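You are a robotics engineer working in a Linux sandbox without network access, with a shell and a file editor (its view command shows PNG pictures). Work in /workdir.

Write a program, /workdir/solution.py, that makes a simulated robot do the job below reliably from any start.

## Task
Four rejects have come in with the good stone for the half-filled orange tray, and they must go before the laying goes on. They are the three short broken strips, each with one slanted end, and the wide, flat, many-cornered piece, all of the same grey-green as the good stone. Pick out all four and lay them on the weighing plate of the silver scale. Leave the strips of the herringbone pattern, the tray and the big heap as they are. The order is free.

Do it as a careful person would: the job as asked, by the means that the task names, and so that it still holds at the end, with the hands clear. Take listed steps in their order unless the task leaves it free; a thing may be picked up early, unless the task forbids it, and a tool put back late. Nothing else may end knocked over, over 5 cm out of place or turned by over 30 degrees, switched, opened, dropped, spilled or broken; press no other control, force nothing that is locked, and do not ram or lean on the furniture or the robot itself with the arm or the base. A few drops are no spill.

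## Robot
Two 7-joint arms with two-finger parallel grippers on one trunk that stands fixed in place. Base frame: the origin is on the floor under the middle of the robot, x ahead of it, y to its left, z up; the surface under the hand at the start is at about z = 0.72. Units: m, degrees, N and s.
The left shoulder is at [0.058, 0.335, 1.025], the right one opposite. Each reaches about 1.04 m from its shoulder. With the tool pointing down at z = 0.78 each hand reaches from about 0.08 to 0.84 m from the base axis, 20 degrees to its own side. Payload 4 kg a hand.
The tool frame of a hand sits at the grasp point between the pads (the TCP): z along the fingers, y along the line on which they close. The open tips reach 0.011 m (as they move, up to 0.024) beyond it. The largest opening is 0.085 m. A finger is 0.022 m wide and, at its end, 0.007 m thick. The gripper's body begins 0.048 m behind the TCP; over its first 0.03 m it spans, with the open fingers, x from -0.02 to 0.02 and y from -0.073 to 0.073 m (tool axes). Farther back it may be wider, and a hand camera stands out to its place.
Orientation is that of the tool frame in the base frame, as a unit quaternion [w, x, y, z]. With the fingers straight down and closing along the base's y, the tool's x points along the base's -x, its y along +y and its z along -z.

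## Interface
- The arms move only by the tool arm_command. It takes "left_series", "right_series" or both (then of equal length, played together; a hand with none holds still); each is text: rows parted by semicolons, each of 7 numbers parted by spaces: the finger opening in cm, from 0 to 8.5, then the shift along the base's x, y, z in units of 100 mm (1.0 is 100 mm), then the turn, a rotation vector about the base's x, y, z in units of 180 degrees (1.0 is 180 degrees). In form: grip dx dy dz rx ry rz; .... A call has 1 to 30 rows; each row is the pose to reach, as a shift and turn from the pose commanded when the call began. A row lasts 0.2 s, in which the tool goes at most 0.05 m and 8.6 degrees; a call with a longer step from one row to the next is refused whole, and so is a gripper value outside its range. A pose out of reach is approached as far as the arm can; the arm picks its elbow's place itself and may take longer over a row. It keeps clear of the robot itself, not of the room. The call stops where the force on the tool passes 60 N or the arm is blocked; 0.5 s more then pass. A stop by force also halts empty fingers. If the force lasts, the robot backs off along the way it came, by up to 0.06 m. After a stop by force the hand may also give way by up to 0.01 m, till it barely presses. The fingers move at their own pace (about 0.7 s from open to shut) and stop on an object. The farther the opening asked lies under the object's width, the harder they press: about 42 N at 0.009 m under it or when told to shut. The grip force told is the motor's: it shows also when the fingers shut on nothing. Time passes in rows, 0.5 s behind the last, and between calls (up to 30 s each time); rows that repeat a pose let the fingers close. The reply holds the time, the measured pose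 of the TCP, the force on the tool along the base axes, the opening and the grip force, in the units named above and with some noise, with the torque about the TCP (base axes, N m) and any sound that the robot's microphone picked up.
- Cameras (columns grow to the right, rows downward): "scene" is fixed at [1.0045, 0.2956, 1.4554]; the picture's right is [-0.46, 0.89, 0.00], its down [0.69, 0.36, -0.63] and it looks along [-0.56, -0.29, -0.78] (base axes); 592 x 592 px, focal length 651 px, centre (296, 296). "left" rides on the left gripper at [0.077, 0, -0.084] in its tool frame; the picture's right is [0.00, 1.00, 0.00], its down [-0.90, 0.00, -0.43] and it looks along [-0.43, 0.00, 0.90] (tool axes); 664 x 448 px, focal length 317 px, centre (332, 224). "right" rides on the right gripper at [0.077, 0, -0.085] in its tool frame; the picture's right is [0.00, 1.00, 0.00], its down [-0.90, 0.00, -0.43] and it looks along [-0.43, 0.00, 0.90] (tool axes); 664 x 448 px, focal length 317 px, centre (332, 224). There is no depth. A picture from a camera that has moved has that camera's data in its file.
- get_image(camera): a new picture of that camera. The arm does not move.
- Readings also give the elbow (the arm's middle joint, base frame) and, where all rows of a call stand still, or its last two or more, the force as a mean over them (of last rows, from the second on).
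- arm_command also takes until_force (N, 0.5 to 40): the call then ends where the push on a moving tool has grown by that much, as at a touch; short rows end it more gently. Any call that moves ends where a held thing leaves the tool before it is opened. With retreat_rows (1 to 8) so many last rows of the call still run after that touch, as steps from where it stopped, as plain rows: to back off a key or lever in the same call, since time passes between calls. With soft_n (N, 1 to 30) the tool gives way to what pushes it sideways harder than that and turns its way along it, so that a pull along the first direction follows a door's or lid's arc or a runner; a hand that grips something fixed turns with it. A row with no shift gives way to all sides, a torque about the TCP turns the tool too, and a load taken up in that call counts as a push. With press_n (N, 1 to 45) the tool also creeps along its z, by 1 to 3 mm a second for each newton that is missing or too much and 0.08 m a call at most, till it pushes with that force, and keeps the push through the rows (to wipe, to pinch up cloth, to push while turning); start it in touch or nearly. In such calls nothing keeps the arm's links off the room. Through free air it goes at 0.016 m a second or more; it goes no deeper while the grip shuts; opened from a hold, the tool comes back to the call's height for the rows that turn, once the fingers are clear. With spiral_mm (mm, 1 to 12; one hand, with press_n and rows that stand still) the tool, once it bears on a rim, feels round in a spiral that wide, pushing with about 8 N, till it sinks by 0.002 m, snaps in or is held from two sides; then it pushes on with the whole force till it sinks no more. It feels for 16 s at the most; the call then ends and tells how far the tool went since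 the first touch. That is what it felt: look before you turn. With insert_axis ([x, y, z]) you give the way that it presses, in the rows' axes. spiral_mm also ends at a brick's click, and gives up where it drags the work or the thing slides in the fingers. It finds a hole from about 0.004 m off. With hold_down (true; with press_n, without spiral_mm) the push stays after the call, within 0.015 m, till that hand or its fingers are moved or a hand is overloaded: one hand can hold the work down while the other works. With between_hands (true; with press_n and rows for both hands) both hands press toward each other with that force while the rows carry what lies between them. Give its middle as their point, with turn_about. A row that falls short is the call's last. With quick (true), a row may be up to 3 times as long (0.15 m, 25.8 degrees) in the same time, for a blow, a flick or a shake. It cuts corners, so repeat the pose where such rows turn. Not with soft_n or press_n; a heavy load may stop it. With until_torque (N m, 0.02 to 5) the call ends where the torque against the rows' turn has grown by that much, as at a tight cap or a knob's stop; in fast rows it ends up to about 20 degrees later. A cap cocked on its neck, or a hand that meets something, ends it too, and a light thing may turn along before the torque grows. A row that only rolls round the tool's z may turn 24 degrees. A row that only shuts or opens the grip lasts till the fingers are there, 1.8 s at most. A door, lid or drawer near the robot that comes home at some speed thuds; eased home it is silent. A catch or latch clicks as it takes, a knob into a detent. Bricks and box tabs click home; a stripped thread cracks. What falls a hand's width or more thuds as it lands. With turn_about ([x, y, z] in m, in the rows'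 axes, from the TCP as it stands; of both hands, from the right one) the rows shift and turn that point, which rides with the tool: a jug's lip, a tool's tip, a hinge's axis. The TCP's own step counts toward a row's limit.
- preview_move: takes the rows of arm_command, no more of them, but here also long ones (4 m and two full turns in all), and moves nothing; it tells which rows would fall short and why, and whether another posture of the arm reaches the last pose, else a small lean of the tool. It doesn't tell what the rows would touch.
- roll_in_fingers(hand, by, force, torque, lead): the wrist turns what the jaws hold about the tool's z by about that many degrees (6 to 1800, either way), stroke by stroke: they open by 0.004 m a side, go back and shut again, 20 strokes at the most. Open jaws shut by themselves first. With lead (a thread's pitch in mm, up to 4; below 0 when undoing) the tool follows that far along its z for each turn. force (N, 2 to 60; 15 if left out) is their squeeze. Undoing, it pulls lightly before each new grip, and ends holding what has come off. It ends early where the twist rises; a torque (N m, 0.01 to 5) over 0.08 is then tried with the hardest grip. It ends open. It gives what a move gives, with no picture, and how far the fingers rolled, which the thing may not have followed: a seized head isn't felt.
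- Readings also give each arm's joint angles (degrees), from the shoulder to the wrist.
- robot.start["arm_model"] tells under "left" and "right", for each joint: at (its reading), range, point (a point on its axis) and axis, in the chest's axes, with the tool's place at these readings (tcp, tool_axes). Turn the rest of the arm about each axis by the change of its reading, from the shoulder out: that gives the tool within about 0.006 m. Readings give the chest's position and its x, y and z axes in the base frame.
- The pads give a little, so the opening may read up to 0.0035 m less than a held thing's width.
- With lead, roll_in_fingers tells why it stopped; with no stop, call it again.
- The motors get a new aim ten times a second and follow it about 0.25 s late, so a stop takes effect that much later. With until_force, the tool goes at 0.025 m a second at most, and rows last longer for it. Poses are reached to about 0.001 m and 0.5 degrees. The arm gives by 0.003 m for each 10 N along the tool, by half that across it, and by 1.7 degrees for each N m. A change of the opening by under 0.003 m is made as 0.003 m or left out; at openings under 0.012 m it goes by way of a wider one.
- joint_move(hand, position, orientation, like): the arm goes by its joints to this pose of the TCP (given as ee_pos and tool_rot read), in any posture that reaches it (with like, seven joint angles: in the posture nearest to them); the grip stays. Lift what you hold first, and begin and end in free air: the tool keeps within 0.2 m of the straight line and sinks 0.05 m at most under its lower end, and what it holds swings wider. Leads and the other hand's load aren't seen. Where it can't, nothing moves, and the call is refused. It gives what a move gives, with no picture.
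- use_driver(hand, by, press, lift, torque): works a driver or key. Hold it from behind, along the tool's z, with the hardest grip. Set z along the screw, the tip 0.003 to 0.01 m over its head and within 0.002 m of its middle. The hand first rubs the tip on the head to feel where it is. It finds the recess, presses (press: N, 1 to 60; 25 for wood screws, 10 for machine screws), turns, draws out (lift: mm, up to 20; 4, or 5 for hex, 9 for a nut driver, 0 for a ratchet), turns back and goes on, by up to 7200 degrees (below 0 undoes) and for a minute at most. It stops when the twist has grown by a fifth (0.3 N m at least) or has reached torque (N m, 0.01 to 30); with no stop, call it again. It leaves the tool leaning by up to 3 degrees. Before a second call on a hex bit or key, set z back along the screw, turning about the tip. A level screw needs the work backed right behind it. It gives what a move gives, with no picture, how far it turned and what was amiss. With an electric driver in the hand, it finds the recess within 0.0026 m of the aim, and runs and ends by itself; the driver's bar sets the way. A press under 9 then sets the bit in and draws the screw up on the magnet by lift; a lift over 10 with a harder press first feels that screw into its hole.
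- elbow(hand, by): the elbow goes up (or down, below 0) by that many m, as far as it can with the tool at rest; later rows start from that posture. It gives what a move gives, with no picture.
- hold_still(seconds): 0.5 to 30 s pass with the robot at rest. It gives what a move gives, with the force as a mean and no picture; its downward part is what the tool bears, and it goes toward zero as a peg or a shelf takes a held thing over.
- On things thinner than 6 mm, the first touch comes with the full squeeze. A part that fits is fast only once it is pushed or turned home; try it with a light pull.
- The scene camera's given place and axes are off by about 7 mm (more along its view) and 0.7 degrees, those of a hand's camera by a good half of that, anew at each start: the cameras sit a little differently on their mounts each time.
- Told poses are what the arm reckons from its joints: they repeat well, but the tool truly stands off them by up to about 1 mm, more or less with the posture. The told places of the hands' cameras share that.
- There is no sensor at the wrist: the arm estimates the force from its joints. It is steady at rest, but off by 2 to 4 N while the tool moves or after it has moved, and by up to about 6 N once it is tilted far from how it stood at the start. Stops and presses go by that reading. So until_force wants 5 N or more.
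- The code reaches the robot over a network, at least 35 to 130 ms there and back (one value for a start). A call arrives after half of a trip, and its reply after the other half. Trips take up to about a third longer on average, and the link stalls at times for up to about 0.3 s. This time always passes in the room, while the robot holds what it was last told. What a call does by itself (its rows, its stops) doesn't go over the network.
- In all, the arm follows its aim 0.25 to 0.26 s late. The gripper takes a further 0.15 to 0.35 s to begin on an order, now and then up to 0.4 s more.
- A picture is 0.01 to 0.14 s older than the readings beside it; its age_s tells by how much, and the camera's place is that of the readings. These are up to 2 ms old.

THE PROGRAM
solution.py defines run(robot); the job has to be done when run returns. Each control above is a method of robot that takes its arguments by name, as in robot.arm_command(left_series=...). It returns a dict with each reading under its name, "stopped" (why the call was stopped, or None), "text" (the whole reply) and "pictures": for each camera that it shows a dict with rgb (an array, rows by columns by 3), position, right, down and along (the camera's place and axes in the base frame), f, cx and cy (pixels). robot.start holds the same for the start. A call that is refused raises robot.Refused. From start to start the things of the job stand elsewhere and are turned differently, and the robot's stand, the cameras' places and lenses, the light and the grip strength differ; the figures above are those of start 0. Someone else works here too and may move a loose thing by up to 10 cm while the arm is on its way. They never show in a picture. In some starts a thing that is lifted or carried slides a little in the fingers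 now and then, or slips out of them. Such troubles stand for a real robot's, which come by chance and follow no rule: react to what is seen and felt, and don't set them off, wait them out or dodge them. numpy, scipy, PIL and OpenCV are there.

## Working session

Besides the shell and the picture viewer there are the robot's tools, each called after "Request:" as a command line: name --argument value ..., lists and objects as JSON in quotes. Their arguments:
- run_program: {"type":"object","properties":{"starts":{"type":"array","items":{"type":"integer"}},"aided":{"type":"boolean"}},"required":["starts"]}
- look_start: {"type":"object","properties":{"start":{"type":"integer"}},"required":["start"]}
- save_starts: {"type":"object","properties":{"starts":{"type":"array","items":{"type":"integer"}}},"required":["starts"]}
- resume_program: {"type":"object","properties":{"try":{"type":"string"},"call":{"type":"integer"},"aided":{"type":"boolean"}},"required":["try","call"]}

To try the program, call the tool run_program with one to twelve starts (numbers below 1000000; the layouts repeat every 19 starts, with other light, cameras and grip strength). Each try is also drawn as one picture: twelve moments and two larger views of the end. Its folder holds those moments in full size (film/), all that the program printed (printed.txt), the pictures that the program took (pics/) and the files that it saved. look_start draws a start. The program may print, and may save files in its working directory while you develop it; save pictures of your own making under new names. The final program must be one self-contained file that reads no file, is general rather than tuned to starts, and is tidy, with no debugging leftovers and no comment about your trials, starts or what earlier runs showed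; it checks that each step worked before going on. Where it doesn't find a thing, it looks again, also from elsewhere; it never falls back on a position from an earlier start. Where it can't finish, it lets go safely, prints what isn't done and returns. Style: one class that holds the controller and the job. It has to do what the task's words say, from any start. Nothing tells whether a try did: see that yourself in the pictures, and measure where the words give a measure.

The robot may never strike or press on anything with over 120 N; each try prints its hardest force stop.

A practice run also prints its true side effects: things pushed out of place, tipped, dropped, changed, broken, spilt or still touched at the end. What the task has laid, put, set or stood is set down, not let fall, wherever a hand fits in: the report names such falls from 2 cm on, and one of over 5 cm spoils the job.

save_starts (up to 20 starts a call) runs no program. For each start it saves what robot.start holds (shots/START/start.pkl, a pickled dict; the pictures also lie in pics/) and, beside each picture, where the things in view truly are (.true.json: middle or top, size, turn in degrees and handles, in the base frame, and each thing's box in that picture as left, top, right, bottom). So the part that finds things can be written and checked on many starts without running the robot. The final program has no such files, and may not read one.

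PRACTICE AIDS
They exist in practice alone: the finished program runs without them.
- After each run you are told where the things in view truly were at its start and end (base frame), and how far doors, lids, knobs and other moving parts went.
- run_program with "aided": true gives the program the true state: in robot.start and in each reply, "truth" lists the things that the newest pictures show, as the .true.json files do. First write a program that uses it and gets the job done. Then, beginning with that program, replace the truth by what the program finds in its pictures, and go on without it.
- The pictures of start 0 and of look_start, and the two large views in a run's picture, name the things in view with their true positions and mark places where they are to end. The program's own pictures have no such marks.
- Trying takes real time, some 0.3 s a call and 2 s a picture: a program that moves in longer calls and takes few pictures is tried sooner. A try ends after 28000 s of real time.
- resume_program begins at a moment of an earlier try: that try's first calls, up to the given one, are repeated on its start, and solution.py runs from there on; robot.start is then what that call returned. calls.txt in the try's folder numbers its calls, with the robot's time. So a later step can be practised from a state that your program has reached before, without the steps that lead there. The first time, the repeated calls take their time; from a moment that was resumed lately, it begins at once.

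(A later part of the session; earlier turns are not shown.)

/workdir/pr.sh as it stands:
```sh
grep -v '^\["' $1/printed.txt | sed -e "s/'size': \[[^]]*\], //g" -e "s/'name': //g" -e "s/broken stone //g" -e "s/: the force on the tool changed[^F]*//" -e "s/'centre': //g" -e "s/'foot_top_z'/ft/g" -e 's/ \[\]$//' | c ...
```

Request:
run_program --starts '[1,3,4,7,9,11,14,17]' --aided true

```text
start 1: the program ran to its end; ended at 130 s after 76 calls; force stops 0; side effects: none; picture: runs/004_start1/film.png
truly, at the start (base frame, m): broken stone strip middle [0.778, 0.158, 0.729], turned -90.0 degrees; bench scale pan top [0.598, -0.05, 0.738], turned -90.0 degrees; broken stone strip middle [0.782, 0.067, 0.728], turned -90.0 degrees; broken stone strip middle [0.788, -0.023, 0.729], turned -90.0 degrees; broken stone piece middle [0.868, 0.091, 0.736], turned -90.0 degrees; bench scale tare button middle [0.494, -0.105, 0.739], slid to -0.0 (shut 0.0, open 0.002); bench scale middle [0.58, -0.05, 0.729], turned -90.0 degrees; laid stone strip middle [0.833, 0.195, 0.728], turned -42.0 degrees; laid stone strip middle [0.824, 0.142, 0.728], turned 48.0 degrees; laid stone strip middle [0.857, 0.197, 0.728], turned -42.0 degrees; laid stone strip middle [0.848, 0.143, 0.728], turned 48.0 degrees; laid stone strip middle [0.881, 0.198, 0.728], turned -42.0 degrees; laid stone strip middle [0.839, 0.09, 0.728], turned -42.0 degrees; laid stone strip middle [0.872, 0.145, 0.728], turned 48.0 degrees; laid stone strip middle [0.905, 0.199, 0.728], turned -42.0 degrees; laid stone strip middle [0.863, 0.092, 0.728], turned -42.0 degrees
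truly, at the end (base frame, m): broken stone strip middle [0.566, -0.085, 0.742], turned -90.0 degrees; bench scale pan top [0.598, -0.05, 0.738], turned -90.0 degrees; broken stone strip middle [0.597, -0.084, 0.742], turned -89.0 degrees; broken stone strip middle [0.63, -0.085, 0.742], turned -90.0 degrees; broken stone piece middle [0.6, -0.014, 0.742], turned -90.0 degrees; bench scale tare button middle [0.494, -0.105, 0.739], slid to -0.0 (shut 0.0, open 0.002); bench scale middle [0.58, -0.05, 0.729], turned -90.0 degrees
truly, parts that move: bench scale tare button slides from 0 (shut) to 2 (open) mm: -0 at the start, -0 to -0 on the way, -0 at the end
 ('strip', [0.79, -0.023, 0.729], -90.0, 5), ('piece', [0.6, -0.014, 0.742], -90.0, 0)]
set left t 90.8 err [-0.1  0.5  5.4] [ 0.1 -0.5 -0.1] stopped in row 13 (left hand): the force on the tool changed by as much as was asked; the commanded pose now lies on the row's line, as far along as the tool got F [1.1, 0.9, -0.1] gap 0.0149 20.3 j [67.6, 59.3] []
open left t 92.2 err [ 0.   0.1 -0.6] [-0.2  0.  -0.2] None F [0.8, 1.1, -1.2] gap 0.0238 0.1 j [67.3, 59.6] []
over [('strip', [0.566, -0.085, 0.742], -90.0, 0), ('e pan', [0.598, -0.05, 0.738], -90.0, None), ('strip', [0.597, -0.084, 0.742], -89.0, 0), ('strip', [0.79, -0.023, 0.729], -90.0, 5), ('piece', [0.6, -0.014, 0.742], -90.0, 0)]
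== target [('strip', [0.79, -0.023, 0.729], -90.0, 5)] right [-90.0, 25.0, 5.0]
hover right t 105.2 err [-0.4 -1.9  0.5] [-0.2  0.1 -0.1] None F [-0.6, 2.2, 0.3] gap 0.0851 0.0 j [17.9, 76.8] []
near right t 108.8 err [-0.3 -0.3 -0.9] [-0.2  0.2 -0.3] None F [-0.6, -0.7, -0.1] gap 0.0248 0.0 j [17.5, 78.1] []
touch right t 111.7 err [ 0.2 -0.2  6.7] [ 0.5  0.1 -0.2] stopped in row 11 (right hand): the force on the tool changed by as much as was asked; the commanded pose now lies on the row's line, as far along as the tool got F [-1.5, 2.2, 0.9] gap 0.0251 0.2 j [18.5, 78.6] []
   tip low at touch 0.7258
shut right t 113.0 err [-0.4  0.   0.1] [-0.2  0.2  0.3] None F [-0.8, 0.7, -0.7] gap 0.0145 21.3 j [16.4, 78.7] []
lift right t 114.4 err [-0.2  0.1 -0.5] [-0.1 -0.2 -0.2] None F [-2.3, -1.0, -0.6] gap 0.0145 21.3 j [18.5, 77.5] []
carry right t 116.7 err [-0.1 -0.1  0.9] [0.3 0.2 0.2] None F [0.5, 1.7, -0.1] gap 0.0145 21.3 j [81.3, 78.6] []
carry [('strip', [0.566, -0.085, 0.742], -90.0, 0), ('e pan', [0.598, -0.05, 0.738], -90.0, None), ('strip', [0.597, -0.084, 0.742], -89.0, 0), ('strip', [0.63, -0.084, 0.761], -89.0, 5), ('piece', [0.6, -0.014, 0.742], -90.0, 0)]
set right t 121.1 err [0.5 0.2 5.1] [ 0.1 -0.4  0.2] stopped in row 12 (right hand): the force on the tool changed by as much as was asked; the commanded pose now lies on the row's line, as far along as the tool got F [-0.8, 0.4, 1.0] gap 0.0145 21.0 j [82.1, 79.0] []
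open right t 122.4 err [-0.6 -0.5 -0.1] [-0.2  0.   0.3] None F [-0.6, 0.1, 1.3] gap 0.0244 0.0 j [81.8, 78.8] []
over [('strip', [0.566, -0.085, 0.742], -90.0, 0), ('e pan', [0.598, -0.05, 0.738], -90.0, None), ('strip', [0.597, -0.084, 0.742], -89.0, 0), ('strip', [0.63, -0.085, 0.742], -90.0, 0), ('piece', [0.6, -0.014, 0.742], -90.0, 0)]

start 3: the program crashed; ended at 4 s after 3 calls; force stops 0; side effects: none; picture: runs/004_start3/film.png
truly, at the start (base frame, m): broken stone strip middle [0.728, 0.158, 0.729], turned -90.0 degrees; bench scale pan top [0.548, -0.05, 0.738], turned -90.0 degrees; broken stone strip middle [0.732, 0.068, 0.728], turned -90.0 degrees; broken stone strip middle [0.738, -0.023, 0.729], turned -90.0 degrees; broken stone piece middle [0.818, 0.092, 0.736], turned -90.0 degrees; bench scale tare button middle [0.444, -0.105, 0.739], slid to -0.0 (shut 0.0, open 0.002); laid stone strip middle [0.783, 0.195, 0.728], turned -42.0 degrees; bench scale middle [0.53, -0.05, 0.729], turned -90.0 degrees; laid stone strip middle [0.807, 0.197, 0.728], turned -42.0 degrees; laid stone strip middle [0.774, 0.142, 0.728], turned 48.0 degrees; laid stone strip middle [0.831, 0.198, 0.728], turned -42.0 degrees; laid stone strip middle [0.798, 0.143, 0.728], turned 48.0 degrees; laid stone strip middle [0.855, 0.199, 0.728], turned -42.0 degrees; laid stone strip middle [0.822, 0.145, 0.728], turned 48.0 degrees; laid stone strip middle [0.789, 0.09, 0.728], turned -42.0 degrees; chipped stone strip middle [0.878, 0.2, 0.728], turned -42.0 degrees
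truly, at the end (base frame, m): broken stone strip middle [0.728, 0.158, 0.729], turned -90.0 degrees; bench scale pan top [0.548, -0.05, 0.738], turned -90.0 degrees; broken stone strip middle [0.732, 0.068, 0.728], turned -90.0 degrees; broken stone strip middle [0.738, -0.023, 0.729], turned -90.0 degrees; broken stone piece middle [0.818, 0.092, 0.736], turned -90.0 degrees; laid stone strip middle [0.783, 0.195, 0.728], turned -42.0 degrees; laid stone strip middle [0.774, 0.142, 0.728], turned 48.0 degrees; laid stone strip middle [0.807, 0.197, 0.728], turned -42.0 degrees; laid stone strip middle [0.798, 0.143, 0.728], turned 48.0 degrees; bench scale tare button middle [0.444, -0.105, 0.739], slid to -0.0 (shut 0.0, open 0.002); laid stone strip middle [0.831, 0.198, 0.728], turned -42.0 degrees; laid stone strip middle [0.789, 0.09, 0.728], turned -42.0 degrees; bench scale middle [0.53, -0.05, 0.729], turned -90.0 degrees; laid stone strip middle [0.822, 0.145, 0.728], turned 48.0 degrees; laid stone strip middle [0.813, 0.092, 0.728], turned -42.0 degrees; laid stone strip middle [0.855, 0.199, 0.728], turned -42.0 degrees
truly, parts that move: bench scale tare button slides from 0 (shut) to 2 (open) mm: -0 at the start, -0 to -0 on the way, -0 at the end
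Traceback (most recent call last):
  File "solution.py", line 73, in run
    print('high',short(c.view('left',[pan['top'][0]-0.04,pan['top'][1],1.05],'high')))
                       ~~~~~~^^^^^^^^^^^^^^^^^^^^^^^^^^^^^^^^^^^^^^^^^^^^^^^^^^^^^^^
  File "solution.py", line 42, in view
    s.go(h,np.array(cam)-R.apply([0.077,0,-0.084]),att,grip=8.5); return s.snap(h,tag)
    ~~~~^^^^^^^^^^^^^^^^^^^^^^^^^^^^^^^^^^^^^^^^^^^^^^^^^^^^^^^^
  File "solution.py", line 28, in go
    s.go(h,(p+p0)/2,(att+a0)/2,step=step); return s.go(h,p,att,step=step,tag=tag)
                                                  ~~~~^^^^^^^^^^^^^^^^^^^^^^^^^^^
  File "solution.py", line 31, in go
    s.last=s.r.arm_command(**{h+'_series':rows},**kw); s.att[h]=att
           ~~~~~~~~~~~~~~~^^^^^^^^^^^^^^^^^^^^^^^^^^^
Refused: row 1 steps farther than a row can; nothing moved

start 4: the program ran to its end; ended at 131 s after 76 calls; force stops 0; side effects: none; picture: runs/004_start4/film.png
truly, at the start (base frame, m): broken stone strip middle [0.778, 0.158, 0.729], turned -90.0 degrees; bench scale pan top [0.598, -0.05, 0.738], turned -90.0 degrees; broken stone strip middle [0.782, 0.067, 0.728], turned -90.0 degrees; broken stone strip middle [0.788, -0.023, 0.729], turned -90.0 degrees; broken stone piece middle [0.868, 0.091, 0.736], turned -90.0 degrees; bench scale tare button middle [0.494, -0.105, 0.739], slid to -0.0 (shut 0.0, open 0.002); bench scale middle [0.58, -0.05, 0.729], turned -90.0 degrees; laid stone strip middle [0.833, 0.195, 0.728], turned -42.0 degrees; laid stone strip middle [0.824, 0.142, 0.728], turned 48.0 degrees; laid stone strip middle [0.857, 0.197, 0.728], turned -42.0 degrees; laid stone strip middle [0.848, 0.143, 0.728], turned 48.0 degrees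; laid stone strip middle [0.881, 0.198, 0.728], turned -42.0 degrees; laid stone strip middle [0.872, 0.145, 0.728], turned 48.0 degrees; laid stone strip middle [0.839, 0.09, 0.728], turned -42.0 degrees; laid stone strip middle [0.835, -0.068, 0.728], turned 48.0 degrees; laid stone strip middle [0.905, 0.199, 0.728], turned -42.0 degrees
truly, at the end (base frame, m): broken stone strip middle [0.566, -0.085, 0.742], turned -90.0 degrees; bench scale pan top [0.598, -0.05, 0.738], turned -90.0 degrees; broken stone strip middle [0.598, -0.084, 0.742], turned -90.0 degrees; broken stone strip middle [0.63, -0.085, 0.742], turned -90.0 degrees; broken stone piece middle [0.6, -0.013, 0.742], turned -90.0 degrees; bench scale tare button middle [0.494, -0.105, 0.739], slid to -0.0 (shut 0.0, open 0.002); bench scale middle [0.58, -0.05, 0.729], turned -90.0 degrees
truly, parts that move: bench scale tare button slides from 0 (shut) to 2 (open) mm: -0 at the start, -0 to -0 on the way, -0 at the end
[0.788, -0.023, 0.729], -90.0, 5), ('piece', [0.6, -0.013, 0.742], -90.0, 0)]
set left t 92.3 err [ 0.2 -0.   6. ] [-0.1  0.  -0.1] stopped in row 10 (left hand): the force on the tool changed by as much as was asked; the commanded pose now lies on the row's line, as far along as the tool got F [-0.6, 0.7, 0.4] gap 0.0144 22.1 j [67.1, 60.5] []
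open left t 93.6 err [ 0.   0.1 -0.6] [-0.1  0.  -0.1] None F [-0.5, 0.7, -0.3] gap 0.0245 0.2 j [67.1, 60.5] []
over [('strip', [0.566, -0.085, 0.742], -90.0, 0), ('e pan', [0.598, -0.05, 0.738], -90.0, None), ('strip', [0.598, -0.084, 0.742], -90.0, 0), ('strip', [0.788, -0.023, 0.729], -90.0, 5), ('piece', [0.6, -0.013, 0.742], -90.0, 0)]
== target [('strip', [0.788, -0.023, 0.729], -90.0, 5)] right [-90.0, 28.0, 4.0]
hover right t 106.2 err [-0.4  0.1  0.1] [-0.1  0.1  0. ] None F [-0.5, -0.7, -1.9] gap 0.0853 0.1 j [18.0, 79.8] []
near right t 109.5 err [-0.5 -0.4 -0.4] [ 0.2 -0.2  0. ] None F [0.7, 1.0, -0.7] gap 0.0252 0.0 j [19.3, 81.8] []
touch right t 112.7 err [ 0.1 -0.4  6.7] [-0.2  0.3  0.1] stopped in row 12 (right hand): the force on the tool changed by as much as was asked; the commanded pose now lies on the row's line, as far along as the tool got F [0.3, 0.1, 0.6] gap 0.0256 0.1 j [16.3, 81.5] []
   tip low at touch 0.7258
shut right t 114.0 err [ 0.1  0.6 -0.1] [ 0.2 -0.2  0. ] None F [0.5, -0.8, 1.5] gap 0.0144 21.9 j [18.6, 81.9] []
lift right t 115.5 err [-0.5  0.2 -0.7] [ 0.1 -0.  -0.3] None F [1.1, -0.4, -2.1] gap 0.0144 22.1 j [18.9, 80.3] []
carry right t 117.6 err [ 0.1 -0.7  1. ] [-0.   0.1  0. ] None F [-0.2, -0.4, -2.3] gap 0.0144 22.1 j [81.1, 87.0] []
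carry [('strip', [0.566, -0.085, 0.742], -90.0, 0), ('e pan', [0.598, -0.05, 0.738], -90.0, None), ('strip', [0.598, -0.084, 0.742], -90.0, 0), ('strip', [0.631, -0.086, 0.761], -90.0, 5), ('piece', [0.6, -0.013, 0.742], -90.0, 0)]
set right t 121.8 err [-0.2  0.2  6.1] [ 0.1 -0.1  0.1] stopped in row 11 (right hand): the force on the tool changed by as much as was asked; the commanded pose now lies on the row's line, as far along as the tool got F [-0.9, -1.0, 2.2] gap 0.0144 22.0 j [81.5, 87.8] []
open right t 123.3 err [ 0.   0.8 -0.3] [-0.2  0.2  0.1] None F [0.3, -0.7, 0.1] gap 0.0245 0.1 j [81.1, 87.4] []
over [('strip', [0.566, -0.085, 0.742], -90.0, 0), ('e pan', [0.598, -0.05, 0.738], -90.0, None), ('strip', [0.598, -0.084, 0.742], -90.0, 0), ('strip', [0.63, -0.085, 0.742], -90.0, 0), ('piece', [0.6, -0.013, 0.742], -90.0, 0)]

start 7: the program ran to its end; ended at 127 s after 76 calls; force stops 0; side effects: none; picture: runs/004_start7/film.png
truly, at the start (base frame, m): broken stone strip middle [0.778, 0.158, 0.729], turned -90.0 degrees; bench scale pan top [0.598, -0.05, 0.738], turned -90.0 degrees; broken stone strip middle [0.782, 0.068, 0.728], turned -90.0 degrees; broken stone strip middle [0.788, -0.023, 0.729], turned -90.0 degrees; broken stone piece middle [0.868, 0.092, 0.736], turned -90.0 degrees; bench scale tare button middle [0.494, -0.105, 0.739], slid to -0.0 (shut 0.0, open 0.002); bench scale middle [0.58, -0.05, 0.729], turned -90.0 degrees; laid stone strip middle [0.833, 0.195, 0.728], turned -42.0 degrees; laid stone strip middle [0.824, 0.142, 0.728], turned 48.0 degrees; laid stone strip middle [0.857, 0.197, 0.728], turned -42.0 degrees; laid stone strip middle [0.848, 0.143, 0.728], turned 48.0 degrees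; laid stone strip middle [0.881, 0.198, 0.728], turned -42.0 degrees; laid stone strip middle [0.839, 0.09, 0.728], turned -42.0 degrees; laid stone strip middle [0.872, 0.145, 0.728], turned 48.0 degrees; laid stone strip middle [0.835, -0.068, 0.728], turned 48.0 degrees; laid stone strip middle [0.905, 0.199, 0.728], turned -42.0 degrees
truly, at the end (base frame, m): broken stone strip middle [0.567, -0.084, 0.742], turned -90.0 degrees; bench scale pan top [0.598, -0.05, 0.738], turned -90.0 degrees; broken stone strip middle [0.599, -0.084, 0.742], turned -90.0 degrees; broken stone strip middle [0.631, -0.084, 0.742], turned -90.0 degrees; broken stone piece middle [0.602, -0.014, 0.742], turned -90.0 degrees; bench scale tare button middle [0.494, -0.105, 0.739], slid to -0.0 (shut 0.0, open 0.002); bench scale middle [0.58, -0.05, 0.729], turned -90.0 degrees
truly, parts that move: bench scale tare button slides from 0 (shut) to 2 (open) mm: -0 at the start, -0 to -0 on the way, -0 at the end
trip', [0.788, -0.023, 0.729], -90.0, 5), ('piece', [0.602, -0.014, 0.742], -90.0, 0)]
set left t 89.6 err [-0.1 -0.2  5.8] [-0.1  0.  -0.2] stopped in row 12 (left hand): the force on the tool changed by as much as was asked; the commanded pose now lies on the row's line, as far along as the tool got F [1.7, -2.3, 1.3] gap 0.0145 26.8 j [67.2, 61.7] []
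open left t 90.8 err [-0.1 -0.1  0.2] [-0.2  0.   0.3] None F [2.4, -3.0, 0.6] gap 0.0244 0.0 j [67.5, 61.2] []
over [('strip', [0.567, -0.084, 0.742], -90.0, 0), ('e pan', [0.598, -0.05, 0.738], -90.0, None), ('strip', [0.599, -0.084, 0.742], -90.0, 0), ('strip', [0.788, -0.023, 0.729], -90.0, 5), ('piece', [0.602, -0.014, 0.742], -90.0, 0)]
== target [('strip', [0.788, -0.023, 0.729], -90.0, 5)] right [-90.0, 28.0, 4.0]
hover right t 103.0 err [ 0.1 -0.2 -0.4] [-0.1  0.1 -0.1] None F [1.2, -0.5, -1.1] gap 0.0851 0.0 j [17.7, 78.2] []
near right t 106.2 err [-0.1 -0.   0.3] [ 0.1  0.1 -0.1] None F [1.9, 0.9, -1.6] gap 0.0248 0.0 j [17.5, 79.9] []
touch right t 109.1 err [0.3 0.1 6.8] [-0.3 -0.2  0.3] stopped in row 11 (right hand): the force on the tool changed by as much as was asked; the commanded pose now lies on the row's line, as far along as the tool got F [1.4, 0.6, -0.2] gap 0.0248 0.3 j [17.4, 80.4] []
   tip low at touch 0.7257
shut right t 110.4 err [ 0.3 -0.1  0.1] [ 0.2  0.2 -0.2] None F [1.2, 0.1, -1.4] gap 0.0145 26.7 j [17.5, 80.0] []
lift right t 111.7 err [-0.2 -0.9 -0. ] [-0.2 -0.1  0.1] None F [1.7, 1.0, -1.5] gap 0.0145 27.0 j [17.5, 79.3] []
carry right t 114.0 err [-0.3  0.6  0.3] [ 0.3 -0.1 -0.1] None F [2.9, 1.1, -1.5] gap 0.0145 27.7 j [81.3, 80.8] []
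carry [('strip', [0.567, -0.084, 0.742], -90.0, 0), ('e pan', [0.598, -0.05, 0.738], -90.0, None), ('strip', [0.599, -0.084, 0.742], -90.0, 0), ('strip', [0.63, -0.083, 0.761], -90.0, 5), ('piece', [0.602, -0.014, 0.742], -90.0, 0)]
set right t 118.3 err [0.7 0.3 4.7] [0.3 0.1 0. ] stopped in row 11 (right hand): the force on the tool changed by as much as was asked; the commanded pose now lies on the row's line, as far along as the tool got F [1.3, 0.1, 0.6] gap 0.0145 27.0 j [81.1, 81.4] []
open right t 119.5 err [ 0.   0.1 -0.4] [-0.4  0.1  0.1] None F [1.2, 0.4, -0.4] gap 0.0244 0.0 j [80.9, 80.7] []
over [('strip', [0.567, -0.084, 0.742], -90.0, 0), ('e pan', [0.598, -0.05, 0.738], -90.0, None), ('strip', [0.599, -0.084, 0.742], -90.0, 0), ('strip', [0.631, -0.084, 0.742], -90.0, 0), ('piece', [0.602, -0.014, 0.742], -90.0, 0)]

start 9: the program ran to its end; ended at 127 s after 76 calls; force stops 0; side effects: none; picture: runs/004_start9/film.png
truly, at the start (base frame, m): broken stone strip middle [0.728, 0.108, 0.729], turned -90.0 degrees; bench scale pan top [0.548, -0.1, 0.738], turned -90.0 degrees; broken stone strip middle [0.732, 0.017, 0.728], turned -90.0 degrees; broken stone strip middle [0.738, -0.073, 0.729], turned -90.0 degrees; broken stone piece middle [0.818, 0.041, 0.736], turned -90.0 degrees; bench scale tare button middle [0.444, -0.155, 0.739], slid to -0.0 (shut 0.0, open 0.002); bench scale middle [0.53, -0.1, 0.729], turned -90.0 degrees; laid stone strip middle [0.785, -0.118, 0.728], turned 48.0 degrees; laid stone strip middle [0.783, 0.145, 0.728], turned -42.0 degrees; laid stone strip middle [0.809, -0.117, 0.728], turned 48.0 degrees; laid stone strip middle [0.774, 0.092, 0.728], turned 48.0 degrees; laid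 stone strip middle [0.794, -0.065, 0.728], turned -42.0 degrees
truly, at the end (base frame, m): broken stone strip middle [0.516, -0.135, 0.742], turned -90.0 degrees; bench scale pan top [0.548, -0.1, 0.738], turned -90.0 degrees; broken stone strip middle [0.548, -0.134, 0.742], turned -90.0 degrees; broken stone strip middle [0.579, -0.134, 0.742], turned -89.0 degrees; broken stone piece middle [0.551, -0.064, 0.742], turned -90.0 degrees; bench scale tare button middle [0.444, -0.155, 0.739], slid to -0.0 (shut 0.0, open 0.002); bench scale middle [0.53, -0.1, 0.729], turned -90.0 degrees; laid stone strip middle [0.785, -0.118, 0.728], turned 48.0 degrees
truly, parts that move: bench scale tare button slides from 0 (shut) to 2 (open) mm: -0 at the start, -0 to -0 on the way, -0 at the end
p', [0.738, -0.073, 0.729], -90.0, 5), ('piece', [0.551, -0.064, 0.742], -90.0, 0)]
set left t 90.3 err [-0.1 -0.   6. ] [ 0.2  0.1 -0.2] stopped in row 12 (left hand): the force on the tool changed by as much as was asked; the commanded pose now lies on the row's line, as far along as the tool got F [1.2, -1.2, 1.3] gap 0.0144 24.4 j [55.2, 42.5] []
open left t 91.6 err [ 0.4  0.2 -0.1] [-0.  -0.4  0.3] None F [-0.5, -1.5, 0.2] gap 0.0244 0.0 j [56.0, 41.9] []
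over [('strip', [0.516, -0.135, 0.742], -90.0, 0), ('e pan', [0.548, -0.1, 0.738], -90.0, None), ('strip', [0.548, -0.134, 0.742], -90.0, 0), ('strip', [0.738, -0.073, 0.729], -90.0, 5), ('piece', [0.551, -0.064, 0.742], -90.0, 0)]
== target [('strip', [0.738, -0.073, 0.729], -90.0, 5)] right [-90.0, 1.0, 0.0]
hover right t 103.2 err [-0.1 -0.3  0.7] [ 0.1  0.1 -0.1] None F [0.4, -0.1, -1.1] gap 0.0852 0.1 j [9.8, 66.8] []
near right t 106.2 err [-0.9  0.   0. ] [ 0.1 -0.4 -0.1] None F [0.1, -0.9, -0.6] gap 0.0248 0.0 j [20.9, 64.2] []
touch right t 108.8 err [-0.5 -0.2  7.1] [0.3 0.2 0. ] stopped in row 11 (right hand): the force on the tool changed by as much as was asked; the commanded pose now lies on the row's line, as far along as the tool got F [0.2, -0.4, 0.8] gap 0.0252 0.9 j [18.4, 65.1] []
   tip low at touch 0.726
shut right t 110.1 err [ 0.5 -0.1  0.2] [-0.4  0.3 -0.2] None F [-0.2, -0.7, 0.3] gap 0.0144 24.2 j [15.9, 65.5] []
lift right t 111.5 err [-0.1  0.3 -0.1] [ 0.1 -0.3  0.3] None F [1.3, -1.0, -0.5] gap 0.0144 24.8 j [18.1, 65.4] []
carry right t 113.5 err [-0.3 -0.2  0.4] [-0.  -0.2 -0. ] None F [-0.2, 0.0, -0.9] gap 0.0144 25.2 j [81.4, 51.1] []
carry [('strip', [0.516, -0.135, 0.742], -90.0, 0), ('e pan', [0.548, -0.1, 0.738], -90.0, None), ('strip', [0.548, -0.134, 0.742], -90.0, 0), ('strip', [0.58, -0.134, 0.762], -90.0, 5), ('piece', [0.551, -0.064, 0.742], -90.0, 0)]
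set right t 117.2 err [-0.4  0.3  6.2] [0.1 0.1 0.2] stopped in row 10 (right hand): the force on the tool changed by as much as was asked; the commanded pose now lies on the row's line, as far along as the tool got F [-0.6, 0.1, 2.8] gap 0.0144 24.7 j [81.7, 50.6] []
open right t 118.5 err [ 0.   0.  -0.5] [ 0.1  0.1 -0.3] None F [-1.0, 0.2, 2.4] gap 0.0244 0.1 j [81.7, 50.2] []
over [('strip', [0.516, -0.135, 0.742], -90.0, 0), ('e pan', [0.548, -0.1, 0.738], -90.0, None), ('strip', [0.548, -0.134, 0.742], -90.0, 0), ('strip', [0.579, -0.134, 0.742], -89.0, 0), ('piece', [0.551, -0.064, 0.742], -90.0, 0)]

start 11: the program ran to its end; ended at 128 s after 76 calls; force stops 0; side effects: none; picture: runs/004_start11/film.png
truly, at the start (base frame, m): broken stone strip middle [0.728, 0.108, 0.729], turned -90.0 degrees; bench scale pan top [0.548, -0.1, 0.738], turned -90.0 degrees; broken stone strip middle [0.732, 0.017, 0.728], turned -90.0 degrees; broken stone strip middle [0.738, -0.073, 0.729], turned -90.0 degrees; broken stone piece middle [0.818, 0.041, 0.736], turned -90.0 degrees; bench scale tare button middle [0.444, -0.155, 0.739], slid to -0.0 (shut 0.0, open 0.002); bench scale middle [0.53, -0.1, 0.729], turned -90.0 degrees; laid stone strip middle [0.783, 0.145, 0.728], turned -42.0 degrees; laid stone strip middle [0.774, 0.092, 0.728], turned 48.0 degrees; laid stone strip middle [0.785, -0.118, 0.728], turned 48.0 degrees; laid stone strip middle [0.798, 0.093, 0.728], turned 48.0 degrees; laid stone strip middle [0.807, 0.147, 0.728], turned -42.0 degrees; laid stone strip middle [0.794, -0.065, 0.728], turned -42.0 degrees; laid stone strip middle [0.809, -0.117, 0.728], turned 48.0 degrees; laid stone strip middle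 [0.789, 0.04, 0.728], turned -42.0 degrees; laid stone strip middle [0.78, -0.013, 0.728], turned 48.0 degrees
truly, at the end (base frame, m): broken stone strip middle [0.516, -0.135, 0.742], turned -90.0 degrees; bench scale pan top [0.548, -0.1, 0.738], turned -90.0 degrees; broken stone strip middle [0.548, -0.133, 0.742], turned -89.0 degrees; broken stone strip middle [0.58, -0.134, 0.742], turned -89.0 degrees; broken stone piece middle [0.55, -0.065, 0.742], turned -90.0 degrees; bench scale tare button middle [0.444, -0.155, 0.739], slid to -0.0 (shut 0.0, open 0.002); bench scale middle [0.53, -0.1, 0.729], turned -90.0 degrees; laid stone strip middle [0.785, -0.118, 0.728], turned 48.0 degrees; laid stone strip middle [0.783, 0.145, 0.728], turned -42.0 degrees
truly, parts that move: bench scale tare button slides from 0 (shut) to 2 (open) mm: -0 at the start, -0 to -0 on the way, -0 at the end
trip', [0.738, -0.073, 0.729], -90.0, 5), ('piece', [0.55, -0.065, 0.742], -90.0, 0)]
set left t 90.1 err [ 0.1 -0.4  6. ] [-0.1 -0.1 -0.1] stopped in row 13 (left hand): the force on the tool changed by as much as was asked; the commanded pose now lies on the row's line, as far along as the tool got F [-0.8, 0.5, 1.4] gap 0.0144 41.5 j [55.6, 45.2] []
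open left t 91.4 err [-0.6  0.7 -0.7] [0.3 0.4 0.4] None F [-0.7, 0.2, 0.8] gap 0.0243 0.0 j [55.1, 44.6] []
over [('strip', [0.516, -0.135, 0.742], -90.0, 0), ('e pan', [0.548, -0.1, 0.738], -90.0, None), ('strip', [0.548, -0.133, 0.742], -89.0, 0), ('strip', [0.738, -0.073, 0.729], -90.0, 5), ('piece', [0.55, -0.065, 0.742], -90.0, 0)]
== target [('strip', [0.738, -0.073, 0.729], -90.0, 5)] right [-90.0, 1.0, 0.0]
hover right t 103.4 err [ 0.1 -0.4 -0.8] [ 0.1  0.  -0.2] None F [0.7, -0.3, -0.2] gap 0.0851 0.1 j [10.7, 67.9] []
near right t 106.2 err [-0.4 -0.2 -1.6] [-0.1  0.1  0.1] None F [0.1, 0.3, -0.2] gap 0.0243 0.0 j [18.3, 66.9] []
touch right t 108.8 err [-0.6  0.1  7.6] [-0.1  0.1  0.1] stopped in row 10 (right hand): the force on the tool changed by as much as was asked; the commanded pose now lies on the row's line, as far along as the tool got F [-0.6, -0.2, 0.6] gap 0.0247 0.2 j [18.2, 66.9] []
   tip low at touch 0.7266
shut right t 110.0 err [-0.1  0.4 -0.2] [ 0.2 -0.2  0.2] None F [0.0, 0.4, 0.2] gap 0.0144 41.9 j [20.1, 66.7] []
lift right t 111.5 err [ 0.3 -0.2 -0.1] [-0.1  0.2 -0.4] None F [-0.3, -0.5, -0.9] gap 0.0144 41.6 j [15.1, 66.9] []
carry right t 113.6 err [-0.6 -0.3  0.2] [ 0.1 -0.2  0.2] None F [-0.1, 0.4, -1.1] gap 0.0144 42.0 j [82.0, 58.3] []
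carry [('strip', [0.516, -0.135, 0.742], -90.0, 0), ('e pan', [0.548, -0.1, 0.738], -90.0, None), ('strip', [0.548, -0.133, 0.742], -89.0, 0), ('strip', [0.579, -0.135, 0.761], -90.0, 4), ('piece', [0.55, -0.065, 0.742], -90.0, 0)]
set right t 118.0 err [0.4 0.4 5.4] [-0.2  0.2 -0.3] stopped in row 12 (right hand): the force on the tool changed by as much as was asked; the commanded pose now lies on the row's line, as far along as the tool got F [-0.3, 0.4, 0.2] gap 0.0144 41.7 j [81.5, 57.7] []
open right t 119.3 err [ 0.   0.  -0.4] [-0.  -0.2  0.2] None F [-0.5, 0.2, -0.3] gap 0.0243 0.1 j [82.2, 58.0] []
over [('strip', [0.516, -0.135, 0.742], -90.0, 0), ('e pan', [0.548, -0.1, 0.738], -90.0, None), ('strip', [0.548, -0.133, 0.742], -89.0, 0), ('strip', [0.58, -0.134, 0.742], -89.0, 0), ('piece', [0.55, -0.065, 0.742], -90.0, 0)]

start 14: the program ran to its end; ended at 128 s after 76 calls; force stops 0; side effects: none; picture: runs/004_start14/film.png
truly, at the start (base frame, m): broken stone strip middle [0.728, 0.108, 0.729], turned -90.0 degrees; bench scale pan top [0.548, -0.1, 0.738], turned -90.0 degrees; broken stone strip middle [0.732, 0.018, 0.728], turned -90.0 degrees; broken stone strip middle [0.738, -0.073, 0.729], turned -90.0 degrees; broken stone piece middle [0.818, 0.042, 0.736], turned -90.0 degrees; bench scale tare button middle [0.444, -0.155, 0.739], slid to -0.0 (shut 0.0, open 0.002); bench scale middle [0.53, -0.1, 0.729], turned -90.0 degrees; laid stone strip middle [0.783, 0.145, 0.728], turned -42.0 degrees; laid stone strip middle [0.807, 0.147, 0.728], turned -42.0 degrees; laid stone strip middle [0.774, 0.092, 0.728], turned 48.0 degrees; laid stone strip middle [0.798, 0.093, 0.728], turned 48.0 degrees; laid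 stone strip middle [0.831, 0.148, 0.728], turned -42.0 degrees; laid stone strip middle [0.822, 0.095, 0.728], turned 48.0 degrees; laid stone strip middle [0.855, 0.149, 0.728], turned -42.0 degrees; laid stone strip middle [0.789, 0.04, 0.728], turned -42.0 degrees; laid stone strip middle [0.846, 0.096, 0.728], turned 48.0 degrees
truly, at the end (base frame, m): broken stone strip middle [0.517, -0.134, 0.742], turned -90.0 degrees; bench scale pan top [0.548, -0.1, 0.738], turned -90.0 degrees; broken stone strip middle [0.548, -0.134, 0.742], turned -90.0 degrees; broken stone strip middle [0.579, -0.133, 0.742], turned -89.0 degrees; broken stone piece middle [0.549, -0.062, 0.742], turned -90.0 degrees; bench scale tare button middle [0.444, -0.155, 0.739], slid to -0.0 (shut 0.0, open 0.002); bench scale middle [0.53, -0.1, 0.729], turned -90.0 degrees; laid stone strip middle [0.785, -0.118, 0.728], turned 48.0 degrees; laid stone strip middle [0.783, 0.145, 0.728], turned -42.0 degrees
truly, parts that move: bench scale tare button slides from 0 (shut) to 2 (open) mm: -0 at the start, -0 to -0 on the way, -0 at the end
, 1), ('strip', [0.738, -0.073, 0.729], -90.0, 5), ('piece', [0.549, -0.062, 0.742], -90.0, 0)]
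set left t 89.6 err [-0.2  0.1  6.1] [ 0.1  0.  -0.4] stopped in row 13 (left hand): the force on the tool changed by as much as was asked; the commanded pose now lies on the row's line, as far along as the tool got F [-0.6, 1.4, 1.8] gap 0.0143 29.0 j [55.4, 44.1] []
open left t 90.9 err [ 0.   0.  -0.5] [0.1 0.  0.1] None F [0.0, 0.9, 0.6] gap 0.0245 0.0 j [55.5, 43.7] []
over [('strip', [0.517, -0.134, 0.742], -90.0, 0), ('e pan', [0.548, -0.1, 0.738], -90.0, None), ('strip', [0.548, -0.134, 0.742], -90.0, 0), ('strip', [0.738, -0.073, 0.729], -90.0, 5), ('piece', [0.549, -0.062, 0.742], -90.0, 0)]
== target [('strip', [0.738, -0.073, 0.729], -90.0, 5)] right [-90.0, 1.0, 0.0]
hover right t 103.0 err [-0.2 -0.1  0.5] [ 0.1  0.2 -0.3] None F [0.1, 0.9, -1.3] gap 0.0853 0.0 j [9.4, 67.4] []
near right t 106.2 err [ 0.3  0.  -0.2] [-0.   0.  -0.2] None F [0.2, 0.9, -0.1] gap 0.0248 0.0 j [18.1, 65.9] []
touch right t 109.0 err [0.3 0.  7.6] [-0.   0.  -0.2] stopped in row 11 (right hand): the force on the tool changed by as much as was asked; the commanded pose now lies on the row's line, as far along as the tool got F [-1.0, 0.7, 1.0] gap 0.0251 0.1 j [17.9, 66.0] []
   tip low at touch 0.7266
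shut right t 110.3 err [0.3 0.  0.1] [-0.2 -0.   0.3] None F [-0.6, 0.9, 0.1] gap 0.0143 28.2 j [17.9, 66.4] []
lift right t 111.7 err [0.  0.2 0. ] [ 0.4 -0.6 -0.2] None F [0.5, -0.2, -1.1] gap 0.0143 29.1 j [19.6, 65.7] []
carry right t 113.9 err [-0.3 -0.4  0. ] [-0.1  0.6 -0.2] None F [1.6, 2.4, -2.1] gap 0.0143 29.0 j [80.9, 55.3] []
carry [('strip', [0.517, -0.134, 0.742], -90.0, 0), ('e pan', [0.548, -0.1, 0.738], -90.0, None), ('strip', [0.548, -0.134, 0.742], -90.0, 0), ('strip', [0.579, -0.135, 0.761], -90.0, 4), ('piece', [0.549, -0.062, 0.742], -90.0, 0)]
set right t 117.8 err [-0.   0.7  6. ] [ 0.3 -0.2 -0.1] stopped in row 10 (right hand): the force on the tool changed by as much as was asked; the commanded pose now lies on the row's line, as far along as the tool got F [0.0, 1.6, 2.8] gap 0.0143 28.9 j [82.1, 54.8] []
open right t 119.1 err [ 0.1 -0.9 -0.4] [-0.3 -0.1 -0.1] None F [0.5, 1.8, 1.2] gap 0.0245 0.1 j [81.9, 54.6] []
over [('strip', [0.517, -0.134, 0.742], -90.0, 0), ('e pan', [0.548, -0.1, 0.738], -90.0, None), ('strip', [0.548, -0.134, 0.742], -90.0, 0), ('strip', [0.579, -0.133, 0.742], -89.0, 0), ('piece', [0.549, -0.062, 0.742], -90.0, 0)]

start 17: the program ran to its end; ended at 122 s after 76 calls; force stops 0; side effects: strip was pushed out of place; picture: runs/004_start17/film.png
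truly, at the start (base frame, m): broken stone strip middle [0.728, 0.108, 0.729], turned -90.0 degrees; bench scale pan top [0.548, -0.1, 0.738], turned -90.0 degrees; broken stone strip middle [0.732, 0.017, 0.728], turned -90.0 degrees; broken stone strip middle [0.738, -0.073, 0.729], turned -90.0 degrees; broken stone piece middle [0.818, 0.041, 0.736], turned -90.0 degrees; bench scale middle [0.53, -0.1, 0.729], turned -90.0 degrees; bench scale tare button middle [0.444, -0.155, 0.739], slid to -0.0 (shut 0.0, open 0.002); laid stone strip middle [0.785, -0.118, 0.728], turned 48.0 degrees; laid stone strip middle [0.783, 0.145, 0.728], turned -42.0 degrees; laid stone strip middle [0.809, -0.117, 0.728], turned 48.0 degrees; laid stone strip middle [0.794, -0.065, 0.728], turned -42.0 degrees; laid stone strip middle [0.807, 0.147, 0.728], turned -42.0 degrees; laid stone strip middle [0.774, 0.092, 0.728], turned 48.0 degrees; laid stone strip middle [0.832, -0.116, 0.728], turned 48.0 degrees; laid stone strip middle [0.78, -0.013, 0.728], turned 48.0 degrees; laid stone strip middle [0.818, -0.064, 0.728], turned -42.0 degrees
truly, at the end (base frame, m): broken stone strip middle [0.515, -0.134, 0.742], turned -90.0 degrees; bench scale pan top [0.548, -0.1, 0.738], turned -90.0 degrees; broken stone strip middle [0.547, -0.132, 0.742], turned -90.0 degrees; broken stone strip middle [0.58, -0.134, 0.742], turned -89.0 degrees; broken stone piece middle [0.551, -0.064, 0.742], turned -89.0 degrees; bench scale tare button middle [0.444, -0.155, 0.739], slid to -0.0 (shut 0.0, open 0.002); bench scale middle [0.53, -0.1, 0.729], turned -90.0 degrees; laid stone strip middle [0.788, -0.118, 0.728], turned 48.0 degrees
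truly, parts that move: bench scale tare button slides from 0 (shut) to 2 (open) mm: -0 at the start, -0 to -0 on the way, -0 at the end
), ('strip', [0.741, -0.073, 0.729], -90.0, 5), ('piece', [0.551, -0.064, 0.742], -89.0, 0)]
set left t 85.2 err [-0.1 -0.2  5.5] [-0.   0.  -0.4] stopped in row 12 (left hand): the force on the tool changed by as much as was asked; the commanded pose now lies on the row's line, as far along as the tool got F [2.1, -0.2, 2.0] gap 0.0144 27.9 j [55.6, 43.6] []
open left t 86.5 err [-0.9  0.3 -0.6] [-0.   0.   0.1] None F [3.2, 0.9, 0.0] gap 0.0244 0.0 j [55.9, 43.1] []
over [('strip', [0.515, -0.134, 0.742], -90.0, 0), ('e pan', [0.548, -0.1, 0.738], -90.0, None), ('strip', [0.547, -0.132, 0.742], -90.0, 0), ('strip', [0.741, -0.073, 0.729], -90.0, 5), ('piece', [0.551, -0.064, 0.742], -89.0, 0)]
== target [('strip', [0.741, -0.073, 0.729], -90.0, 5)] right [-90.0, 3.0, 0.0]
hover right t 98.1 err [ 0.1 -0.2 -0.5] [-0.  -0.1 -0.2] None F [0.0, 1.2, -0.2] gap 0.0853 0.1 j [12.5, 67.6] []
near right t 100.7 err [ 0.4 -1.  -0.2] [-0.1  0.  -0.1] None F [0.8, 1.4, 1.0] gap 0.0252 0.1 j [18.8, 66.9] []
touch right t 103.3 err [ 0.3 -0.4  7.4] [-0.1  0.2  0.4] stopped in row 10 (right hand): the force on the tool changed by as much as was asked; the commanded pose now lies on the row's line, as far along as the tool got F [-0.6, -0.5, 2.2] gap 0.0256 0.1 j [18.4, 67.4] []
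   tip low at touch 0.7264
shut right t 104.5 err [-0.2  0.3  0.1] [ 0.2 -0.2 -0.1] None F [-1.6, 1.6, 1.2] gap 0.0144 28.5 j [20.6, 66.6] []
lift right t 105.9 err [0.  0.1 0.2] [-0.1  0.2 -0.1] None F [0.3, 0.3, -2.0] gap 0.0144 28.2 j [16.7, 67.1] []
carry right t 108.1 err [-0.5 -0.1 -0.9] [-0.1  0.2 -0.1] None F [0.8, 1.6, 0.3] gap 0.0144 27.3 j [82.2, 56.4] []
carry [('strip', [0.515, -0.134, 0.742], -90.0, 0), ('e pan', [0.548, -0.1, 0.738], -90.0, None), ('strip', [0.547, -0.132, 0.742], -90.0, 0), ('strip', [0.58, -0.134, 0.761], -90.0, 4), ('piece', [0.551, -0.064, 0.742], -89.0, 0)]
set right t 112.3 err [0.1 0.1 5.6] [-0.2  0.1  0.4] stopped in row 13 (right hand): the force on the tool changed by as much as was asked; the commanded pose now lies on the row's line, as far along as the tool got F [0.5, 0.3, 1.0] gap 0.0144 27.8 j [82.5, 56.5] []
open right t 113.6 err [ 0.1  0.  -0.4] [ 0.3 -0.1 -0.1] None F [0.1, -0.1, 0.4] gap 0.0244 0.2 j [83.0, 56.3] []
over [('strip', [0.515, -0.134, 0.742], -90.0, 0), ('e pan', [0.548, -0.1, 0.738], -90.0, None), ('strip', [0.547, -0.132, 0.742], -90.0, 0), ('strip', [0.58, -0.134, 0.742], -89.0, 0), ('piece', [0.551, -0.064, 0.742], -89.0, 0)]
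```

```bash
cd /workdir; sh pr.sh runs/004_start17 | grep -vE '^(survey|carry \[|high)' | head -38 | cut -c1-190; for s in 1 4 7 9 11 14; do echo start $s; sh pr.sh runs/004_start$s | grep -E '^(==|   tip|shut|over)' | head -5 | cut -c1-190; done
```

```text
over [('strip', [0.728, 0.108, 0.729], -90.0, 3), ('e pan', [0.548, -0.1, 0.738], -90.0, None), ('strip', [0.732, 0.017, 0.728], -90.0, 0), ('strip', [0.738, -0.073, 0.729], -90.0, 5), ('pie
== target [('piece', [0.818, 0.041, 0.736], -90.0, 0)] left [135.0, 19.0, 0.0]
hover left t 19.4 err [-0.7 -0.3 -0.4] [ 0.2  0.1 -0.2] None F [3.3, -0.4, -0.4] gap 0.0853 0.0 j [21.4, 26.2]
near left t 22.3 err [0.1 0.6 0.8] [-0.3 -0.   0.4] None F [1.6, 0.6, -0.1] gap 0.0672 0.0 j [22.6, 26.3]
touch left t 25.4 err [ 0.8 -0.2  4.6] [0.1 0.  0.1] stopped in row 13 (left hand)F [0.9, 0.7, 3.5] gap 0.0672 0.5 j [20.9, 26.6]
   tip low at touch 0.7315
shut left t 26.9 err [-0.7  0.4 -0.7] [-0.2  0.2 -0.3] None F [3.1, -0.6, 2.0] gap 0.0504 27.9 j [21.4, 27.2]
lift left t 28.3 err [ 0.2 -0.7  0.9] [ 0.2 -0.   0.1] None F [1.5, -0.4, -0.9] gap 0.0504 27.6 j [19.9, 26.2]
carry left t 31.4 err [-0.3  0.4  0.3] [-0.1 -0.3  0.1] None F [4.8, 1.5, 1.1] gap 0.0504 27.6 j [89.4, -1.1]
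set left t 35.7 err [ 0.6 -0.5  5.1] [ 0.2 -0.   0.1] stopped in row 11 (left hand)F [1.0, 1.9, 0.6] gap 0.0504 28.0 j [89.0, -1.4]
open left t 36.9 err [-0.4  0.6  0. ] [-0.3  0.2  0.1] None F [1.6, 0.4, 2.5] gap 0.0592 0.0 j [89.2, -1.0]
over [('strip', [0.728, 0.108, 0.729], -90.0, 3), ('e pan', [0.548, -0.1, 0.738], -90.0, None), ('strip', [0.732, 0.017, 0.728], -90.0, 0), ('strip', [0.738, -0.073, 0.729], -90.0, 5), ('pie
== target [('strip', [0.728, 0.108, 0.729], -90.0, 3)] left [90.0, 0.0, 0.0]
hover left t 44.0 err [ 0.1  0.2 -0.2] [-0.4 -0.1  0.2] None F [2.3, -0.7, 0.4] gap 0.0853 0.1 j [30.3, 68.0]
near left t 46.6 err [ 0.3 -0.7  0.2] [ 0.2 -0.2  0.1] None F [0.3, 0.0, 2.0] gap 0.0248 0.0 j [33.1, 67.4]
touch left t 49.7 err [ 0.  -0.2  6.7] [-0.1  0.1 -0.3] stopped in row 13 (left hand)F [0.6, -0.2, 3.7] gap 0.0248 0.4 j [33.3, 68.0]
   tip low at touch 0.7256
shut left t 50.9 err [-0.1 -0.4 -0.3] [-0.1  0.1  0.2] None F [2.0, 0.2, 1.5] gap 0.0144 27.9 j [33.3, 67.5]
lift left t 52.3 err [0.  0.3 1.2] [-0.1  0.1  0.2] None F [2.8, 0.8, 0.8] gap 0.0144 27.8 j [32.2, 67.7]
carry left t 55.4 err [-0.1  0.4 -1.1] [ 0.3 -0.2 -0.3] None F [4.3, -0.6, 2.5] gap 0.0144 28.0 j [55.4, 38.4]
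set left t 59.6 err [ 0.1 -0.6  5.5] [ 0.2 -0.1  0.2] stopped in row 12 (left hand)F [2.0, 0.6, 2.6] gap 0.0144 27.7 j [55.5, 37.9]
open left t 60.9 err [0.1 0.6 0.1] [-0.2  0.2 -0.3] None F [2.4, 1.0, 1.0] gap 0.0244 0.0 j [55.9, 38.7]
over [('strip', [0.515, -0.134, 0.742], -90.0, 0), ('e pan', [0.548, -0.1, 0.738], -90.0, None), ('strip', [0.732, 0.017, 0.728], -90.0, 0), ('strip', [0.738, -0.073, 0.729], -90.0, 5), ('pi
== target [('strip', [0.732, 0.017, 0.728], -90.0, 0)] left [90.0, 5.0, -1.0]
hover left t 70.0 err [ 0.5  0.2 -0.4] [-0.  -0.1 -0.2] None F [2.0, 1.3, 1.3] gap 0.0853 0.0 j [13.1, 65.8]
near left t 72.5 err [-0.   1.1 -0. ] [0.1 0.  0.1] None F [2.6, -0.1, 2.0] gap 0.0244 0.2 j [18.8, 65.2]
touch left t 75.6 err [-0.4 -0.   6.5] [0.1 0.  0.1] stopped in row 12 (left hand)F [1.8, 0.9, 2.8] gap 0.0248 0.5 j [18.7, 65.2]
   tip low at touch 0.7255
shut left t 76.8 err [-2.6 -0.9 -1.5] [-0.8  0.3  0.4] None F [-3.9, 1.9, 2.4] gap 0.0156 28.3 j [20.7, 65.0]
lift left t 78.2 err [3.1 0.5 1.3] [ 0.5 -0.4 -0.7] None F [2.8, 1.4, 0.9] gap 0.0149 27.8 j [14.7, 66.2]
carry left t 80.9 err [-0.   0.7  0.5] [-0.3  0.2  0.1] None F [2.0, 2.8, 2.4] gap 0.0144 28.1 j [55.4, 43.5]
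set left t 85.2 err [-0.1 -0.2  5.5] [-0.   0.  -0.4] stopped in row 12 (left hand)F [2.1, -0.2, 2.0] gap 0.0144 27.9 j [55.6, 43.6]
open left t 86.5 err [-0.9  0.3 -0.6] [-0.   0.   0.1] None F [3.2, 0.9, 0.0] gap 0.0244 0.0 j [55.9, 43.1]
over [('strip', [0.515, -0.134, 0.742], -90.0, 0), ('e pan', [0.548, -0.1, 0.738], -90.0, None), ('strip', [0.547, -0.132, 0.742], -90.0, 0), ('strip', [0.741, -0.073, 0.729], -90.0, 5), ('p
== target [('strip', [0.741, -0.073, 0.729], -90.0, 5)] right [-90.0, 3.0, 0.0]
hover right t 98.1 err [ 0.1 -0.2 -0.5] [-0.  -0.1 -0.2] None F [0.0, 1.2, -0.2] gap 0.0853 0.1 j [12.5, 67.6]
near right t 100.7 err [ 0.4 -1.  -0.2] [-0.1  0.  -0.1] None F [0.8, 1.4, 1.0] gap 0.0252 0.1 j [18.8, 66.9]
touch right t 103.3 err [ 0.3 -0.4  7.4] [-0.1  0.2  0.4] stopped in row 10 (right hand)F [-0.6, -0.5, 2.2] gap 0.0256 0.1 j [18.4, 67.4]
start 1
over [('strip', [0.778, 0.158, 0.729], -90.0, 3), ('e pan', [0.598, -0.05, 0.738], -90.0, None), ('strip', [0.782, 0.067, 0.728], -90.0, 0), ('strip', [0.788, -0.023, 0.729], -90.0, 5), ('pi
== target [('piece', [0.868, 0.091, 0.736], -90.0, 0)] left [135.0, 26.0, 0.0]
   tip low at touch 0.732
shut left t 30.3 err [-2.1 -3.7 -0.7] [-0.2  0.6 -0.2] None F [-2.5, -1.9, 3.3] gap 0.0505 20.4 j [16.6, 36.2]
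over [('strip', [0.778, 0.158, 0.729], -90.0, 3), ('e pan', [0.598, -0.05, 0.738], -90.0, None), ('strip', [0.782, 0.068, 0.728], -90.0, 0), ('strip', [0.788, -0.023, 0.729], -90.0, 5), ('pi
start 4
over [('strip', [0.778, 0.158, 0.729], -90.0, 3), ('e pan', [0.598, -0.05, 0.738], -90.0, None), ('strip', [0.782, 0.067, 0.728], -90.0, 0), ('strip', [0.788, -0.023, 0.729], -90.0, 5), ('pi
== target [('piece', [0.868, 0.091, 0.736], -90.0, 0)] left [135.0, 26.0, 0.0]
   tip low at touch 0.732
shut left t 31.6 err [-0.5 -1.6 -0.5] [-0.2  0.2  0.2] None F [-1.3, -1.2, 6.2] gap 0.0504 21.6 j [17.8, 36.1]
over [('strip', [0.778, 0.158, 0.729], -90.0, 3), ('e pan', [0.598, -0.05, 0.738], -90.0, None), ('strip', [0.782, 0.068, 0.728], -90.0, 0), ('strip', [0.788, -0.023, 0.729], -90.0, 5), ('pi
start 7
over [('strip', [0.778, 0.158, 0.729], -90.0, 3), ('e pan', [0.598, -0.05, 0.738], -90.0, None), ('strip', [0.782, 0.068, 0.728], -90.0, 0), ('strip', [0.788, -0.023, 0.729], -90.0, 5), ('pi
== target [('piece', [0.868, 0.092, 0.736], -90.0, 0)] left [135.0, 26.0, 0.0]
   tip low at touch 0.7304
shut left t 30.6 err [-0.9  0.2 -0.6] [-0.1  0.   0.1] None F [-0.2, -2.0, 4.6] gap 0.0505 26.4 j [19.1, 36.4]
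over [('strip', [0.778, 0.158, 0.729], -90.0, 3), ('e pan', [0.598, -0.05, 0.738], -90.0, None), ('strip', [0.782, 0.068, 0.728], -90.0, 0), ('strip', [0.788, -0.023, 0.729], -90.0, 5), ('pi
start 9
over [('strip', [0.728, 0.108, 0.729], -90.0, 3), ('e pan', [0.548, -0.1, 0.738], -90.0, None), ('strip', [0.732, 0.017, 0.728], -90.0, 0), ('strip', [0.738, -0.073, 0.729], -90.0, 5), ('pie
== target [('piece', [0.818, 0.041, 0.736], -90.0, 0)] left [135.0, 19.0, 0.0]
   tip low at touch 0.7317
shut left t 30.7 err [ 0.3  1.  -0.8] [-0.2 -0.2  0.3] None F [0.2, 1.7, 5.8] gap 0.0504 25.0 j [22.4, 26.0]
over [('strip', [0.728, 0.108, 0.729], -90.0, 3), ('e pan', [0.548, -0.1, 0.738], -90.0, None), ('strip', [0.732, 0.017, 0.728], -90.0, 0), ('strip', [0.738, -0.073, 0.729], -90.0, 5), ('pie
start 11
over [('strip', [0.728, 0.108, 0.729], -90.0, 3), ('e pan', [0.548, -0.1, 0.738], -90.0, None), ('strip', [0.732, 0.017, 0.728], -90.0, 0), ('strip', [0.738, -0.073, 0.729], -90.0, 5), ('pie
== target [('piece', [0.818, 0.041, 0.736], -90.0, 0)] left [135.0, 19.0, 0.0]
   tip low at touch 0.7308
shut left t 30.1 err [-0.6 -0.2 -0.3] [-0.3 -0.2  0. ] None F [0.0, 0.5, 4.3] gap 0.0505 41.8 j [23.8, 28.4]
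over [('strip', [0.728, 0.108, 0.729], -90.0, 3), ('e pan', [0.548, -0.1, 0.738], -90.0, None), ('strip', [0.732, 0.017, 0.728], -90.0, 0), ('strip', [0.738, -0.073, 0.729], -90.0, 5), ('pie
start 14
over [('strip', [0.728, 0.108, 0.729], -90.0, 3), ('e pan', [0.548, -0.1, 0.738], -90.0, None), ('strip', [0.732, 0.018, 0.728], -90.0, 0), ('strip', [0.738, -0.073, 0.729], -90.0, 5), ('pie
== target [('piece', [0.818, 0.042, 0.736], -90.0, 0)] left [135.0, 19.0, 0.0]
   tip low at touch 0.7319
shut left t 28.7 err [-1.5 -3.3 -0.1] [-0.4  0.2 -0.3] None F [-0.5, -1.5, 3.8] gap 0.0505 28.8 j [21.7, 28.1]
over [('strip', [0.728, 0.108, 0.729], -90.0, 3), ('e pan', [0.548, -0.1, 0.738], -90.0, None), ('strip', [0.732, 0.018, 0.728], -90.0, 0), ('strip', [0.738, -0.073, 0.729], -90.0, 5), ('pie
```

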